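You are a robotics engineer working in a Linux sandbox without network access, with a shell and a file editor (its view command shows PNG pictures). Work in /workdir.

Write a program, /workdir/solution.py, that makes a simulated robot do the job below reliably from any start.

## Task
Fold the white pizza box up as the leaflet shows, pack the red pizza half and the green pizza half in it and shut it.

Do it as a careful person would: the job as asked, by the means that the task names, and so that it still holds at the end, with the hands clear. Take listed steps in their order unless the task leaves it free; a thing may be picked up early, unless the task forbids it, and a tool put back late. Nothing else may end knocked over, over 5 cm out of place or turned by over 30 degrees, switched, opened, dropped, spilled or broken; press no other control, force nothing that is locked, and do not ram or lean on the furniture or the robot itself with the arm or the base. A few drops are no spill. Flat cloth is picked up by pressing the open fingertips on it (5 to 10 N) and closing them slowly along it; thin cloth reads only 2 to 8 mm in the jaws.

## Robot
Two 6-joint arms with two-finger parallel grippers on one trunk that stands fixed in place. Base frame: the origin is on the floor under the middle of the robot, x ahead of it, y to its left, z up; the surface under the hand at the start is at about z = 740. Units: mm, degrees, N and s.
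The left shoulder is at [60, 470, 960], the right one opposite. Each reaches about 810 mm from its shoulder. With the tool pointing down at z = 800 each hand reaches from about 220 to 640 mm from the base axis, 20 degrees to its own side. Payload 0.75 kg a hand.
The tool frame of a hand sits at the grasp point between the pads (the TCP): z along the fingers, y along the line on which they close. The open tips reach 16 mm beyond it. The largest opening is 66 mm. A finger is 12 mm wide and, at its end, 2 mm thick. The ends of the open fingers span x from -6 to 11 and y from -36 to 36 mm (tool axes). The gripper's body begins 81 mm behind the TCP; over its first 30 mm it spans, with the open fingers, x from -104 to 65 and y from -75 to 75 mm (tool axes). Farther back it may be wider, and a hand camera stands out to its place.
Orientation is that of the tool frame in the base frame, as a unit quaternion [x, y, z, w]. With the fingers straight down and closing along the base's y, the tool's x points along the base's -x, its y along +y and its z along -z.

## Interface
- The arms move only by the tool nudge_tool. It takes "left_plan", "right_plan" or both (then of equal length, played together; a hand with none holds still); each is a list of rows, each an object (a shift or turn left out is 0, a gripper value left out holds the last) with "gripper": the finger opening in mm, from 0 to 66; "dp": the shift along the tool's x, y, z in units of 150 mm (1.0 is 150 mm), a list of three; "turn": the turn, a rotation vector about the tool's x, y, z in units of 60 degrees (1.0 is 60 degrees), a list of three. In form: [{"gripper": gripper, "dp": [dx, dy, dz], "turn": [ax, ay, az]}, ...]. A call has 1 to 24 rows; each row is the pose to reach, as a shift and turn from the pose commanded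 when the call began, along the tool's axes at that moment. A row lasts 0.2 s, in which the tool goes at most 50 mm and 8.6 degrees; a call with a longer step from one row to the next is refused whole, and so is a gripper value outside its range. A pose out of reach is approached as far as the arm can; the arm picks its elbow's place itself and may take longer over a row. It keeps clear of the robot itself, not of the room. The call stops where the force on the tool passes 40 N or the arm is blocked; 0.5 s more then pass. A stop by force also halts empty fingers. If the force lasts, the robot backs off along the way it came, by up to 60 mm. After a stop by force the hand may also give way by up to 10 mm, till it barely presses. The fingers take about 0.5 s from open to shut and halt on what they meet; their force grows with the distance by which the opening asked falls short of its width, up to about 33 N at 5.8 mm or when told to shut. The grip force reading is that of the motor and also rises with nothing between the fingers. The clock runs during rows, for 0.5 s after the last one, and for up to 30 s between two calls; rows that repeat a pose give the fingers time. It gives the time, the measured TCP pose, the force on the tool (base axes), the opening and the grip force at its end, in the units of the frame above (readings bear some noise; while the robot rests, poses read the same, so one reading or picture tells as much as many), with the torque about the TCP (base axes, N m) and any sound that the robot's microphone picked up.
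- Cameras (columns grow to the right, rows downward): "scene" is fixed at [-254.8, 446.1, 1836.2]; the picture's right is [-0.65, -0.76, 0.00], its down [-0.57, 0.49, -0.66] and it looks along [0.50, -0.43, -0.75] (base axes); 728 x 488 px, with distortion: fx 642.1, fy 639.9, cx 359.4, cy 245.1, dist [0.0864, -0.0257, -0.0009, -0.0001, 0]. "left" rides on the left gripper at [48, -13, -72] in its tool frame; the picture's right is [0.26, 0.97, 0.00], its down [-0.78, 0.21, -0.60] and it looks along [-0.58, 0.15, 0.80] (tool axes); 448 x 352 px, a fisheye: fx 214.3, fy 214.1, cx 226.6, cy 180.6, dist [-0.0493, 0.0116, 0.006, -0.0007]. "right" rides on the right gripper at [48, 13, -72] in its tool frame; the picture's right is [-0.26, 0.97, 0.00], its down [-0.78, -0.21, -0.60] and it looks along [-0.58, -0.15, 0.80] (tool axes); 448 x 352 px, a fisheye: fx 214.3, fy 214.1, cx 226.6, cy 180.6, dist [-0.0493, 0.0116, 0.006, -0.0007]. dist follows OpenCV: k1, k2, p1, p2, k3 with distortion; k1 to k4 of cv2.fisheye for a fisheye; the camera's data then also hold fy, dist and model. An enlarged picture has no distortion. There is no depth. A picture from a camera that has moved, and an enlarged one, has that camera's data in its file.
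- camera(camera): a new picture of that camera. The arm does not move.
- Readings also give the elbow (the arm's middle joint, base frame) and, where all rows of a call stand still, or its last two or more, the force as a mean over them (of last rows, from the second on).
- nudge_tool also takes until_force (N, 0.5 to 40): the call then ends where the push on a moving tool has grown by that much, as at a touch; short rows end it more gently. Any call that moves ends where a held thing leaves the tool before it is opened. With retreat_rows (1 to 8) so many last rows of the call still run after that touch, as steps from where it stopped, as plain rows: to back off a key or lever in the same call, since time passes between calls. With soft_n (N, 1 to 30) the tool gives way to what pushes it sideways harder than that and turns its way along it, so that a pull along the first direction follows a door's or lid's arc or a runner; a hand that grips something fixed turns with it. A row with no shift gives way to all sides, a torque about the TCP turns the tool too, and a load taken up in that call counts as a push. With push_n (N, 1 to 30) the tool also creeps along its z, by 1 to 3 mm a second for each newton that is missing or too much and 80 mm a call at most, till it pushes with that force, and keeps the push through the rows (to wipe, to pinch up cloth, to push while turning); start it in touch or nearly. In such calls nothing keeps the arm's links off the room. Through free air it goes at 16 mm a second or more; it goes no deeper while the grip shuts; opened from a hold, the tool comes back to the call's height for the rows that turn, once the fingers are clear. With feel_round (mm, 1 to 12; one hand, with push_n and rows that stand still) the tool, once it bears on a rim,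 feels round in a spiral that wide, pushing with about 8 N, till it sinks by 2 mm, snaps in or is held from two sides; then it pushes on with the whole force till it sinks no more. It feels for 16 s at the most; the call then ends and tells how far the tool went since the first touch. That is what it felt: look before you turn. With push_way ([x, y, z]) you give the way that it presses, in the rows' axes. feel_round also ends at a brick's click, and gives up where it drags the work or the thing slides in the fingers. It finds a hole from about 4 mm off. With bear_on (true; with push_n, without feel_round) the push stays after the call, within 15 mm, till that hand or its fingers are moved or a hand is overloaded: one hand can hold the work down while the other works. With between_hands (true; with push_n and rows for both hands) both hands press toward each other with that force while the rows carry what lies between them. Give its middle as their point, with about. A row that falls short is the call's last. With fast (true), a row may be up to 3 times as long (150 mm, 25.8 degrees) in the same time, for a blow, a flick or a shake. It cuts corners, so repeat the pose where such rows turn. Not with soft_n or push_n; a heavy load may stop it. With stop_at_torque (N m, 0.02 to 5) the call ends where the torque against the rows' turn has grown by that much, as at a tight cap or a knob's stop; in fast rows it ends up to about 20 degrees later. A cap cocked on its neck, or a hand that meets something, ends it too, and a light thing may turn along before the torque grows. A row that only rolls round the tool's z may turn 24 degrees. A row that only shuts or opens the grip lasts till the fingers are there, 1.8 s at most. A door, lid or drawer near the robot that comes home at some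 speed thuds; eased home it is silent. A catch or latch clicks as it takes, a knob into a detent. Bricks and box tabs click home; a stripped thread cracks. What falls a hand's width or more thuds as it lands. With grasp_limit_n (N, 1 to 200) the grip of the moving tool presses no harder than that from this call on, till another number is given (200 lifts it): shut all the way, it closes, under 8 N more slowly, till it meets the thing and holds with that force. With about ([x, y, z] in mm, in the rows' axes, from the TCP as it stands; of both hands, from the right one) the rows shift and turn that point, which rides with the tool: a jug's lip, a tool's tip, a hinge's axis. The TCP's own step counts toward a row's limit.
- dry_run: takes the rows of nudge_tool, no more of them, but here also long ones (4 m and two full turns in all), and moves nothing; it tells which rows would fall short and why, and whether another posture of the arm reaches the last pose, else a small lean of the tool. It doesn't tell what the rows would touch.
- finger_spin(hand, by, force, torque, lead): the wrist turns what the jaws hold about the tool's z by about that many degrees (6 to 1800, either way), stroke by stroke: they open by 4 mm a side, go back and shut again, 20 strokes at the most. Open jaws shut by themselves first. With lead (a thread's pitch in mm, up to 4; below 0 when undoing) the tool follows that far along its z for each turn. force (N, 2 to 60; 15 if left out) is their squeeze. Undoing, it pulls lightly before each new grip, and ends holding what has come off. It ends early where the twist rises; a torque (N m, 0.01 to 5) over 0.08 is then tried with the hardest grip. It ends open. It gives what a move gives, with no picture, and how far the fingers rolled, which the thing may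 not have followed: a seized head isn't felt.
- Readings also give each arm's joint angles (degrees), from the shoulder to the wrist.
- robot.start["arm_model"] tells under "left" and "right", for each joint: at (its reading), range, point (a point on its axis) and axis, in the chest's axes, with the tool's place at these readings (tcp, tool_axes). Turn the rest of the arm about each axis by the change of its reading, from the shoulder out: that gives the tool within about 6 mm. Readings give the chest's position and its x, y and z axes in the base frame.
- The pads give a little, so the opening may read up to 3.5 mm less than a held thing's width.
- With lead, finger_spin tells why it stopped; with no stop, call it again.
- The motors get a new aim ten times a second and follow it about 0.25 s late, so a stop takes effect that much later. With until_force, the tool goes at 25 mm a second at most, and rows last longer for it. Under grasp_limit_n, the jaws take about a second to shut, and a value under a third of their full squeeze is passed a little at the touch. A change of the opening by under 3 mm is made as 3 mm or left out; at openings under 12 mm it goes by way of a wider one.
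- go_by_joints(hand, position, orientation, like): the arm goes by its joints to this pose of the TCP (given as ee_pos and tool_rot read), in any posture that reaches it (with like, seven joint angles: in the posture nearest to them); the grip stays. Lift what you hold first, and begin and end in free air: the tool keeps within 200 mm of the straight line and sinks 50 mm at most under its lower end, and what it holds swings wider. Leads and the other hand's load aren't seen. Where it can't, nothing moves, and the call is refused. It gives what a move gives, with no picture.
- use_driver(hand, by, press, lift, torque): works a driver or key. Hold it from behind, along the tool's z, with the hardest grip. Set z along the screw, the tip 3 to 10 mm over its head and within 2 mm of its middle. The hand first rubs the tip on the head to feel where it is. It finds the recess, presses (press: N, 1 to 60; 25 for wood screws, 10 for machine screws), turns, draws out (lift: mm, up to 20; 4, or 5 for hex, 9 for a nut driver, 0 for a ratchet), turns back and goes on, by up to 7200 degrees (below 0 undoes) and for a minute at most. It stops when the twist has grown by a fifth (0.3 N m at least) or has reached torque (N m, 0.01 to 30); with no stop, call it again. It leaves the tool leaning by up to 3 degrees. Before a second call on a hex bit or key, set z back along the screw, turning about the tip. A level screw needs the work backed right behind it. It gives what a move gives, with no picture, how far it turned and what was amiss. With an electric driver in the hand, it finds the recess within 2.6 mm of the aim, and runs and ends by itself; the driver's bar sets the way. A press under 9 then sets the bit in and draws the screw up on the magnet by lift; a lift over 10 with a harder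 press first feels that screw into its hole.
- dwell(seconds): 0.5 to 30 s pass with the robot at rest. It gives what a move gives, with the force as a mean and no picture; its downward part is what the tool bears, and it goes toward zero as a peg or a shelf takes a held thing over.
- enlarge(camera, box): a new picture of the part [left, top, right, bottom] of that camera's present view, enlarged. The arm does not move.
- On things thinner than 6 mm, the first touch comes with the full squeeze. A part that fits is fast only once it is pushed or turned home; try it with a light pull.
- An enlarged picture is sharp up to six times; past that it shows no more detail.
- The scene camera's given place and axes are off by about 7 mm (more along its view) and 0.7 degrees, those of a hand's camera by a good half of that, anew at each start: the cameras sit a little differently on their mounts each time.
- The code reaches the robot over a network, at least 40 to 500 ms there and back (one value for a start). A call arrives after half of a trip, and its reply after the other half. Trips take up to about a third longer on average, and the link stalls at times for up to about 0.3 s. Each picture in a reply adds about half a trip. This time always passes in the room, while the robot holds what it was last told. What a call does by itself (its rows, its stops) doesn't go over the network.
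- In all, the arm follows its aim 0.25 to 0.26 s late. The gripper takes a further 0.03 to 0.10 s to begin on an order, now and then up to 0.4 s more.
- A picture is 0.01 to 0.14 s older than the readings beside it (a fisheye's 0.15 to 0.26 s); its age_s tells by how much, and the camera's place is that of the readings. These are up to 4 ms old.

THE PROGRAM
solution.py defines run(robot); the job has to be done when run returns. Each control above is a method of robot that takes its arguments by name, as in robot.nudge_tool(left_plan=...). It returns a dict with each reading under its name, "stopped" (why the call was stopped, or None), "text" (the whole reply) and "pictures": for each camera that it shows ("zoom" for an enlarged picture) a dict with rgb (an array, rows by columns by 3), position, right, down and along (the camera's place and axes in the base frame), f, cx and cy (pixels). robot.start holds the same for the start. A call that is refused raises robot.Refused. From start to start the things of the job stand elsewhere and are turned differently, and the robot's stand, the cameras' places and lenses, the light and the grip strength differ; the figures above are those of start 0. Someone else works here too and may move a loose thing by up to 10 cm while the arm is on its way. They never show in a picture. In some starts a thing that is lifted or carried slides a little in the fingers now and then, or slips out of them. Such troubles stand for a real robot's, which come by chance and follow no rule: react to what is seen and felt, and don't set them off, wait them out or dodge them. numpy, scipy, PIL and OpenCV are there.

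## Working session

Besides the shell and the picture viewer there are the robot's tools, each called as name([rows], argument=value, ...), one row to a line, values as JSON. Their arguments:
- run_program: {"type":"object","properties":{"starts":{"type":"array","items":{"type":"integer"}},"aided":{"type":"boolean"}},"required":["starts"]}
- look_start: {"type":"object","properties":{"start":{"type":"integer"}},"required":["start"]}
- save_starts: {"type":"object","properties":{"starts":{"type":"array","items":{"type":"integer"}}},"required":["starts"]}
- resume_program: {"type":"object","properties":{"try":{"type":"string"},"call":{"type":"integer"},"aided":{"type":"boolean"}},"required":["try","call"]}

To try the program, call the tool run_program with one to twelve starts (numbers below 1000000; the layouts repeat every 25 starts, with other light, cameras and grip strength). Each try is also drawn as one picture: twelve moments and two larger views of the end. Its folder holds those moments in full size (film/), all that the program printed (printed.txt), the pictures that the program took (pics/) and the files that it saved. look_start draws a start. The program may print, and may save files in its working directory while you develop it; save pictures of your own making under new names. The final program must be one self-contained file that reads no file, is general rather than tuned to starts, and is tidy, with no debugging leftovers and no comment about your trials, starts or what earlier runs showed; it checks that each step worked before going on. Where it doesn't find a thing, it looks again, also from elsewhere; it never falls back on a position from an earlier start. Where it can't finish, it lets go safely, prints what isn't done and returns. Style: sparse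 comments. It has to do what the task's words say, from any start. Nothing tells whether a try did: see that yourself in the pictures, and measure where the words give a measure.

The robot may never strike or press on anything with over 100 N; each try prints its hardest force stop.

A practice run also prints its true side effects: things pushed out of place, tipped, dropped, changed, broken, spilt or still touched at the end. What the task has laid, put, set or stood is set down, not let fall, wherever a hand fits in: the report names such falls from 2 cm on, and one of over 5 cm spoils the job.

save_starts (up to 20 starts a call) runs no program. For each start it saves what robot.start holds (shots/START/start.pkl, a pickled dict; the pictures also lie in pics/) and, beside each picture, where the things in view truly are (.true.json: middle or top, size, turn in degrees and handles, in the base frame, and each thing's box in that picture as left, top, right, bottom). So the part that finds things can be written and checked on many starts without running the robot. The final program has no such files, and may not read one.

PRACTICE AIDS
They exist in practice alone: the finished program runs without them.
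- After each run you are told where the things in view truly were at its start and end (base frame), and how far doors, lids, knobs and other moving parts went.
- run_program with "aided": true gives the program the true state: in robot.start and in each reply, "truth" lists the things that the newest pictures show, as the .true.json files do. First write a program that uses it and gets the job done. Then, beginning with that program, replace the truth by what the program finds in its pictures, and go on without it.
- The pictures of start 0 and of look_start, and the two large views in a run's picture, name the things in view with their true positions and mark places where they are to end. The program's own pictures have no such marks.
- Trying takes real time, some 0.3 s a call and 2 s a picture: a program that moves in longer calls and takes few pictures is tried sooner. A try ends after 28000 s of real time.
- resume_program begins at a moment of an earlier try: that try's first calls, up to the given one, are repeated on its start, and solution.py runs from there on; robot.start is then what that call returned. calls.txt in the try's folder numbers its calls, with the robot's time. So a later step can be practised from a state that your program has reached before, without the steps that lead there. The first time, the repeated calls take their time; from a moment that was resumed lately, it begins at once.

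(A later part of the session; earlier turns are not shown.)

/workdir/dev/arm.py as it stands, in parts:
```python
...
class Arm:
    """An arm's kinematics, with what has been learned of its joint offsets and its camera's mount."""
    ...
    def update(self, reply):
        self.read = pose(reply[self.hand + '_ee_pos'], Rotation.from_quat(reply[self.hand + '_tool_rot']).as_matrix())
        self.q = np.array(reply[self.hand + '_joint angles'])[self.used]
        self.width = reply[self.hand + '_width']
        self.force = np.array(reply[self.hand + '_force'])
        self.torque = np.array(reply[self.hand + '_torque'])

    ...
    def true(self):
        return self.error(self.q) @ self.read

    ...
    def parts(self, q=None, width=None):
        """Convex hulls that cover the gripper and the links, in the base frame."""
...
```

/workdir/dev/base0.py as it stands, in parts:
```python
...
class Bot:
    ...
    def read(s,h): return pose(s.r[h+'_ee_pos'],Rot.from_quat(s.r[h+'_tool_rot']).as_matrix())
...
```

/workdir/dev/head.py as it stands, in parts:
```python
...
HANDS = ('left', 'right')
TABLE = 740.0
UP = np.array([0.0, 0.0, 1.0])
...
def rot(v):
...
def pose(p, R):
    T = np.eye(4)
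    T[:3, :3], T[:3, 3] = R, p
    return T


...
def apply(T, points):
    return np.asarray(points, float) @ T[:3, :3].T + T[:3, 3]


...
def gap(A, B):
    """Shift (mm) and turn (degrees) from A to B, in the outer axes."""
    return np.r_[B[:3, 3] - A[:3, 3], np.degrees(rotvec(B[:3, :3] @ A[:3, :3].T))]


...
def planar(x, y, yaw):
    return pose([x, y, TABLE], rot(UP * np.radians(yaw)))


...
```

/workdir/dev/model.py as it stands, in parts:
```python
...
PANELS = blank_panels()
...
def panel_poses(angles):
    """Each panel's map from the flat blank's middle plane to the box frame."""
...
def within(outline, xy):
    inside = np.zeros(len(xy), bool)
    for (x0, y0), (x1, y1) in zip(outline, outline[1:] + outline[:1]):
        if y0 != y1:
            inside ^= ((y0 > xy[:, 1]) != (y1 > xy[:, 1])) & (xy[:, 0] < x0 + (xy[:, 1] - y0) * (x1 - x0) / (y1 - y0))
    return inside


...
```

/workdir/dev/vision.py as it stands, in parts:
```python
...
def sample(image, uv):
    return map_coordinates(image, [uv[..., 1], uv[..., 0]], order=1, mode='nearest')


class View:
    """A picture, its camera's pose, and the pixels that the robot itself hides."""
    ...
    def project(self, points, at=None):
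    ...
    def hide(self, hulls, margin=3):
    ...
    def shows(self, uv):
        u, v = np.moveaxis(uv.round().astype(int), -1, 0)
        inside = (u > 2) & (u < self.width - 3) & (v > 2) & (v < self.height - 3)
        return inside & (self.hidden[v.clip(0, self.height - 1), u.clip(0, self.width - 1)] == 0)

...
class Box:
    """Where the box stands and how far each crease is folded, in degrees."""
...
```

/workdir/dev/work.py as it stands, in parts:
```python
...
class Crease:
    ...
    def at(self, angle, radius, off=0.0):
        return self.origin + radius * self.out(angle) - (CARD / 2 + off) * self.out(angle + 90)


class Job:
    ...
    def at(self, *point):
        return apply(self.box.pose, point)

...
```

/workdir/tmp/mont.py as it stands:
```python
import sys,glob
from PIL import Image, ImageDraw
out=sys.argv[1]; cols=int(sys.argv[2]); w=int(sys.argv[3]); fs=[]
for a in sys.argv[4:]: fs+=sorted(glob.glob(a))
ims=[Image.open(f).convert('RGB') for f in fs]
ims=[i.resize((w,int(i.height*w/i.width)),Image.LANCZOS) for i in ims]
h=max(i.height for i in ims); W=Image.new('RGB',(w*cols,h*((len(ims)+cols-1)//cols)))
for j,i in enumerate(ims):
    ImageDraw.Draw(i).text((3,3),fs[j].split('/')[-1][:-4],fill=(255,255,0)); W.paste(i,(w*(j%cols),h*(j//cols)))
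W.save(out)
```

View /workdir/tmp/m.png

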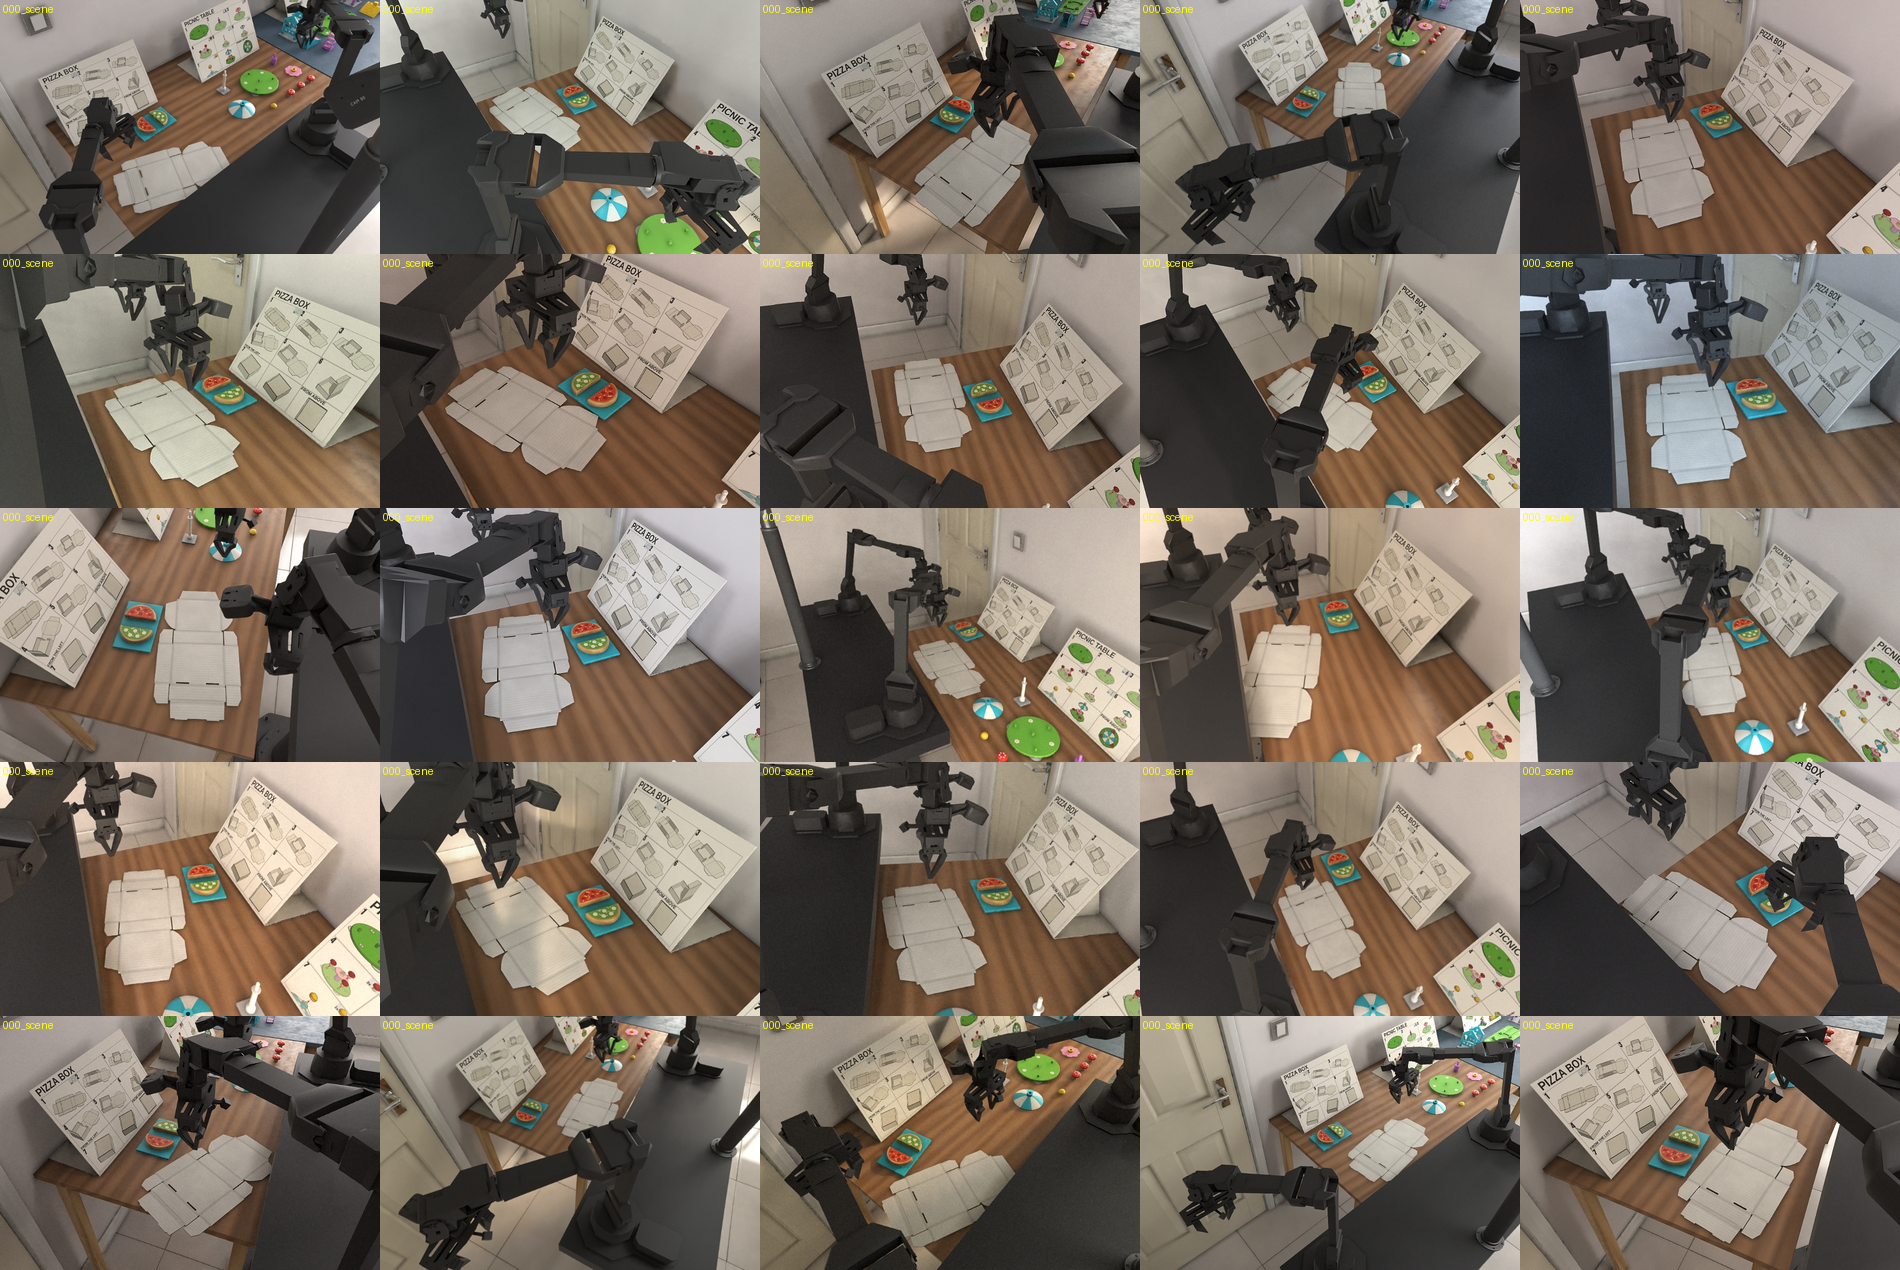

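```bash
cd /workdir && cat > tmp/lay.py <<'E'
import json,glob,numpy as np,pickle
for i in range(25):
    T={}
    for f in glob.glob(f'shots/{i}/pics/*.true.json'):
        d=json.load(open(f))
        for x in (d if isinstance(d,list) else d.get('things',d)): T[x['name']]=x
    g=lambda n:(T[n]['centre'],T[n]['yaw']) if n in T else ([np.nan]*3,np.nan)
    b,by=g('white pizza box'); r,ry=g('red pizza half'); gr,gy=g('green pizza half'); l,ly=g('pizza box leaflet')
    def d(p): return min(np.hypot(p[0]-60,p[1]-470),np.hypot(p[0]-60,p[1]+470))
    c=(np.array(r)+gr)/2; a=np.arctan2(r[1]-gr[1],r[0]-gr[0]); 
    edge=c[0]-abs(58*np.sin(a))-abs(90*np.cos(a))
    print(i,'box %4.0f %4.0f %4.0f'%(b[0],b[1],(by%360)-180),'| red %4.0f %4.0f %4.0f d%4.0f'%(r[0],r[1],ry,d(r)),'| green %4.0f %4.0f %4.0f d%4.0f'%(gr[0],gr[1],gy,d(gr)),'| edge %4.0f'%edge,'| leaflet %4.0f %4.0f'%tuple(l[:2]))
print(json.dumps(T['red pizza half']))
E
python3 tmp/lay.py; python3 -c "
import pickle;s=pickle.load(open('/workdir/shots/9/start.pkl','rb'));print(s['arm_model']['left'])"
```

```text
0 box  352   75  -20 | red  593  -29   91 d 692 | green  594 -119  -89 d 639 | edge  535 | leaflet  nan  nan
1 box  365  109   11 | red  598  112   86 d 646 | green  591   22  -94 d 695 | edge  530 | leaflet  nan  nan
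2 box  411   93   -7 | red  598 -166  -89 d 618 | green  597  -76   91 d 666 | edge  539 | leaflet  nan  nan
3 box  410  -54   32 | red  601  150   96 d 629 | green  610   60  -84 d 686 | edge  539 | leaflet  nan  nan
4 box  381  -68   -7 | red  605   40   95 d 694 | green  613  -50  -85 d 694 | edge  543 | leaflet  nan  nan
5 box  385  -11    5 | red  587   28   97 d 688 | green  598  -61  -83 d 676 | edge  524 | leaflet  nan  nan
6 box  389  -39   17 | red  612 -187  -83 d 620 | green  601  -98   97 d 657 | edge  538 | leaflet  nan  nan
7 box  391   15   -5 | red  580 -145  -87 d 613 | green  576  -55   93 d 662 | edge  516 | leaflet  nan  nan
8 box  348  -19   19 | red  603  -25   90 d 702 | green  603 -115  -90 d 649 | edge  545 | leaflet  nan  nan
9 box  383   38   -6 | red  574   71   92 d 651 | green  576  -19  -88 d 685 | edge  515 | leaflet  nan  nan
10 box  440  -41   12 | red  654 -171  -86 d 665 | green  648  -81   94 d 705 | edge  587 | leaflet  nan  nan
11 box  363   42  -12 | red  560   48   89 d 654 | green  558  -42  -91 d 657 | edge  499 | leaflet  nan  nan
12 box  371 -109   -1 | red  589  130   96 d 629 | green  597   40  -84 d 688 | edge  527 | leaflet  nan  nan
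13 box  321  -16  -22 | red  575  176   86 d 593 | green  567   86  -94 d 636 | edge  505 | leaflet  nan  nan
14 box  354    6  -15 | red  565  114   90 d 618 | green  565   24  -90 d 674 | edge  507 | leaflet  nan  nan
15 box  343   12  -13 | red  564   89   81 d 632 | green  550    0  -99 d 679 | edge  486 | leaflet  nan  nan
16 box  335  128    9 | red  557   82   89 d 631 | green  555   -8  -91 d 677 | edge  496 | leaflet  nan  nan
17 box  319   -1    7 | red  545  131   94 d 592 | green  551   41  -86 d 652 | edge  484 | leaflet  nan  nan
18 box  388 -102    0 | red  586  114   88 d 635 | green  582   24  -92 d 687 | edge  522 | leaflet  nan  nan
19 box  299  118   10 | red  545   37   78 d 650 | green  526  -51 -102 d 627 | edge  460 | leaflet  nan  nan
20 box  368  154  -29 | red  546   43   89 d 647 | green  543  -47  -91 d 642 | edge  484 | leaflet  nan  nan
21 box  352  -20    4 | red  608  154   92 d 633 | green  611   64  -88 d 684 | edge  549 | leaflet  nan  nan
22 box  336  144  -24 | red  543  122  100 d 595 | green  558   33  -80 d 663 | edge  478 | leaflet  nan  nan
23 box  346  -88    7 | red  593   67   88 d 668 | green  590  -23  -92 d 693 | edge  531 | leaflet  nan  nan
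24 box  384   98   -9 | red  582  103   91 d 638 | green  584   13  -89 d 695 | edge  523 | leaflet  nan  nan
{"name": "red pizza half", "centre": [582.0, 103.0, 756.0], "size": [50.0, 99.0, 16.0], "yaw": 91.0, "tilt": 0, "foot_top_z": [748.0, 764.0], "box": [145, 164, 162, 194]}
{'at': [51.61, 15.77, 0.01, 82.54, 0.02, 83.06, 51.24], 'range': [[-175.0, 175.0], [-104.0, 70.0], [0.0, 0.0], [2.0, 178.0], [-175.0, 175.0], [-105.0, 126.0], [-175.0, 175.0]], 'point': [[60.0, 470.0, -48.0], [60.0, 470.0, 0.0], [60.0, 470.0, 0.0], [146.2, 361.2, 272.5], [269.1, 206.0, 243.6], [330.5, 128.5, 229.2], [329.0, 130.4, 124.5]], 'axis': [[0.0, 0.0, -1.0], [0.7838, 0.621, 0.0], [0.0, 0.0, 0.0], [0.7838, 0.621, 0.0], [-0.6144, 0.7756, 0.1444], [0.7838, 0.621, -0.0003], [0.015, -0.0184, 0.9997]], 'slides': [False, False, False, False, False, False, False], 'tcp': [327.6, 132.2, 29.5], 'tool_axes': [[-0.9999, 0.0055, 0.0143], [0.0058, 0.9998, 0.0184], [-0.0142, 0.0184, -0.9997]]}
```

```bash
cd /workdir && grep -h "stopped:" runs/*/printed.txt | sed 's/[0-9]\+/N/g' | sort | uniq -c; grep -B2 -A2 "held thing" runs/04[0-4]*/printed.txt | cut -c1-260 | head -40
python3 tmp/mont.py tmp/m.png 3 600 shots/10/pics/000_scene.png shots/1/pics/000_left.png shots/19/pics/000_left.png
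```

```text
      3 stopped: stopped in row N (left hand): the force on the tool passed its limit at N N (the readings are from after the stop); the commanded pose is now the measured one
      4 stopped: stopped in row N (left hand): the held thing left the tool; the commanded pose is now the measured one
     12 stopped: stopped in row N (right hand): the force on the tool passed its limit at N N (the readings are from after the stop); the commanded pose is now the measured one
runs/040_start9/printed.txt-shut 37+ | box [0. 0.] -0  | l [-0.5 55.6 28.2] F[-4.  6.  5.] w38 | r [ -3.4 -19.7   5.6] F[-3. -3. 19.] w0 
runs/040_start9/printed.txt-shut 30+ | box [0. 0.] -0 top=98.1 inner=31.3 | l [ 0.1 55.7 26.2] F[-7.  7.  7.] w30 | r [ -3.3 -19.7   5.6] F[-0. -1. 17.] w0 
runs/040_start9/printed.txt:stopped: stopped in row 2 (left hand): the held thing left the tool; the commanded pose is now the measured one
runs/040_start9/printed.txt-shut 24+ | box [ 0. -1.] -0 inner=44.3 | l [ 0.5 57.9 24.9] F[-1.  1.  1.] w25 | r [ -3.2 -20.    5.8] F[ 0. -1.  1.] w0 
runs/040_start9/printed.txt:stopped: stopped in row 4 (left hand): the held thing left the tool; the commanded pose is now the measured one
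runs/040_start9/printed.txt-shut 17+ | box [ 2. -2.] -1 tilt 1 z 743.0 top=96.9 inner=61.4 back=1.3 | l [ 2.8 59.7 27.4] F[-1.  0. -0.] w16 | r [ -2.  -19.3   7. ] F[ 1. -1.  2.] w0 
runs/040_start9/printed.txt-  !! close 1 rail cam
--
runs/041_start9/printed.txt-roll+ | box [0. 0.] -0 front=90.6 top=98.0 inner=23.4 sideR=90.5 | l [-0.8 65.3 18.4] F[ 0. -3.  7.] w66 | r [ -3.6 -19.7   5.5] F[-2.  1. 19.] w0 
runs/041_start9/printed.txt-  !! close 2 rail cam
runs/041_start9/printed.txt:stopped: stopped in row 5 (left hand): the held thing left the tool; the commanded pose is now the measured one
runs/041_start9/printed.txt-  !! close 2 rail cam
runs/041_start9/printed.txt-shut 30+ | box [0. 0.] -0 inner=47.1 fearL=89.9 fearR=89.9 | l [ 1.  54.6 14.4] F[ 1. -2.  1.] w30 | r [ -3.5 -19.7   5.6] F[-4. -1. 14.] w0 
--
runs/042_start9/printed.txt-shut 36+ | box [0. 0.] -0 front=88.6 inner=43.9 fearL=89.8 fearR=89.8 | l [-0.  52.4 10.2] F[-3.  5.  4.] w36 | r [ -3.5 -19.6   5.6] F[-7. -5. 21.] w0 
runs/042_start9/printed.txt-  !! close 3 rail cam
runs/042_start9/printed.txt:stopped: stopped in row 4 (left hand): the held thing left the tool; the commanded pose is now the measured one
runs/042_start9/printed.txt-  !! close 3 rail cam
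runs/042_start9/printed.txt-shut 27 3 N+ | box [0. 0.] -0 top=97.2 inner=55.1 | l [ 0.5 56.7 11.1] F[ 5. -6. -7.] w27 | r [ -3.4 -19.5   5.6] F[ 2.  1. 13.] w0 
```

View /workdir/tmp/m.png

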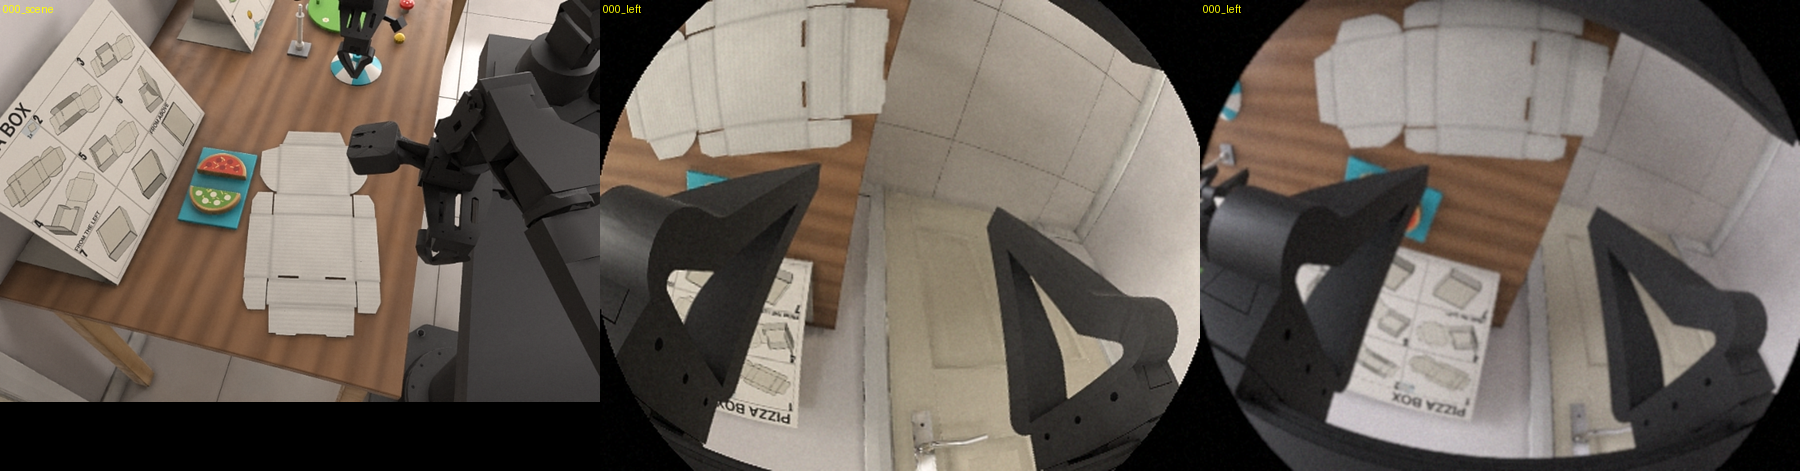

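```bash
cd /workdir && cat > dev/find.py <<'E'


CELL = 4.0
AREA = np.stack(np.meshgrid(np.arange(120, 800, CELL), np.arange(-480, 480, CELL)), -1)


def from_above(views, images, height, unseen=0.0):
    """The mean of the views' images over a level plane."""
    points = np.dstack([AREA, np.full(AREA.shape[:2], TABLE + height)])
    total, count = .1 * unseen, .1
    for view, image in zip(views, images):
        uv = view.project(points)
        shown = view.shows(uv) & ((points - view.pose[:3, 3]) @ view.pose[:3, 2] > 0)
        total, count = total + sample(image, uv) * shown, count + shown
    return (total / count).astype(np.float32)


def card_colour(view):
    r, g, b = np.moveaxis(cv2.GaussianBlur(view.rgb, (0, 0), 1) + 1, -1, 0)
    return np.clip((b / r - .58) / .18, 0, 1) * np.clip((g - 55) / 40, 0, 1) * np.clip((r / g - .65) / .15, 0, 1)


def find_box(box, views, turns):
    """The place on the table where a box of this shape best covers what looks like card, and how well."""
    grid = np.stack(np.meshgrid(np.arange(-120, 121, CELL), np.arange(-278, 168, CELL), [0]), -1).reshape(-1, 3)
    points = np.vstack([apply(T, grid[within(PANELS[name][3], grid[:, :2])]) for name, T in panel_poses(box.angles).items()])
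    levels = (points[:, 2] / 20).round().astype(int)
    images = [card_colour(view) for view in views]
    maps = {level: from_above(views, images, 20 * level, .35) for level in {0, *levels}}
    best = -1, None
    for turn in turns:
        cells = (points @ rot(UP * np.radians(turn)).T / CELL).round().astype(int) + 85
        kernels = {level: np.zeros((171, 171), np.float32) for level in maps}
        for level, kernel in kernels.items():
            np.add.at(kernel, tuple(cells[levels == level, 1::-1].T), 1 / len(cells))
        covered = cv2.morphologyEx(np.uint8(sum(kernels.values()) > 0), cv2.MORPH_CLOSE, np.ones((3, 3)))
        ring = cv2.dilate(covered, np.ones((13, 13))) - covered
        kernels[0] -= ring / ring.sum()
        score = sum(cv2.filter2D(maps[level], -1, kernels[level], borderType=cv2.BORDER_CONSTANT) for level in maps)
        k = np.unravel_index(score.argmax(), score.shape)
        if score[k] > best[0]:
            best = score[k], planar(*AREA[k], turn)
    return best
E
cat > tmp/lib.py <<'E'
import sys,pickle,glob,json,time
def load(*parts):
    g={}
    exec(''.join(open(f'/workdir/dev/{n}.py').read() for n in parts),g); return g
E
cat > tmp/t_find.py <<'E'
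from lib import *
globals().update(load('head','model','arm','vision','find'))
np.set_printoptions(precision=1,suppress=True)
for i in range(25):
    s=pickle.load(open(f'/workdir/shots/{i}/start.pkl','rb'))
    arms=[Arm(h,s) for h in HANDS]; V={}
    for n,p in s['pictures'].items():
        v=V[n]=View(p); v.hide([h for a in arms for h in (a.parts()[:3] if a.hand==n else a.parts())])
    T={}
    for f in glob.glob(f'/workdir/shots/{i}/pics/*.true.json'):
        d=json.load(open(f))
        for x in (d if isinstance(d,list) else d.get('things',d)): T[x['name']]=x
    b=T['white pizza box']; P=planar(*b['centre'][:2],b['yaw']-180); out=[]
    t=time.time()
    for vs in ([V['scene']],list(V.values())):
        sc,F=find_box(Box(np.eye(4)),vs,range(-180,180,4)); out+=['%.2f'%sc,gap(P,F)[[0,1,5]]]
    print(i,*out,'%.1f'%(time.time()-t))
E
cd tmp && python3 t_find.py
```

```text
0 0.82 [  4. -11.   0.] 0.72 [  4. -11.   0.] 0.9
1 0.52 [195. 283.  73.] 0.56 [ 307.  259. -103.] 0.9
2 0.53 [-3.  7. -1.] 0.59 [-3. -9.  3.] 0.9
3 0.61 [  6. -34.  -4.] 0.64 [-30.  30.  -0.] 0.9
4 0.79 [-1.  0. -1.] 0.80 [-1.  4. -1.] 0.9
5 0.71 [-9. -1. -1.] 0.73 [-9. -5. -1.] 1.0
6 0.70 [ 7. 23. -1.] 0.81 [ 7. 19. -1.] 0.9
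7 0.66 [ 1. 13.  1.] 0.67 [ 1. 13.  1.] 0.9
8 0.47 [-36. 379. -23.] 0.63 [  24. -105.  177.] 0.9
9 0.63 [-15.  -2.   2.] 0.64 [-7.  2. -2.] 0.9
10 0.76 [ 4. -7. -0.] 0.69 [-4. -7. -0.] 0.9
11 0.73 [5. 6. 0.] 0.79 [5. 6. 0.] 1.0
12 0.77 [ 17. -11.   1.] 0.65 [ 1. -7.  5.] 0.9
13 0.70 [ 3. -4.  2.] 0.72 [ 7.  8. -2.] 0.9
14 0.51 [ 370.   10. -165.] 0.65 [ -2. -10.  -1.] 0.9
15 0.83 [ 1. 12.  1.] 0.79 [-3. -8.  1.] 0.9
16 0.79 [-7. -8. -1.] 0.67 [  1. -24.  -1.] 0.9
17 0.86 [-23.   1.   1.] 0.70 [-23.   1.   1.] 0.9
18 0.73 [ 4. -6.  0.] 0.80 [-4. 10.  0.] 0.9
19 0.70 [ 5.  6. -2.] 0.64 [1. 2. 2.] 0.9
20 0.65 [ 8. -6.  1.] 0.65 [ 8. -6.  1.] 0.9
21 0.60 [  28. -156.  168.] 0.71 [24. -4.  4.] 0.9
22 0.76 [ -4. -12.   0.] 0.70 [ 0. -8.  4.] 0.9
23 0.68 [-14.  -8.   1.] 0.59 [-10.  -4.   1.] 0.9
24 0.71 [0. 6. 1.] 0.61 [  4. -38.   1.] 0.9
```

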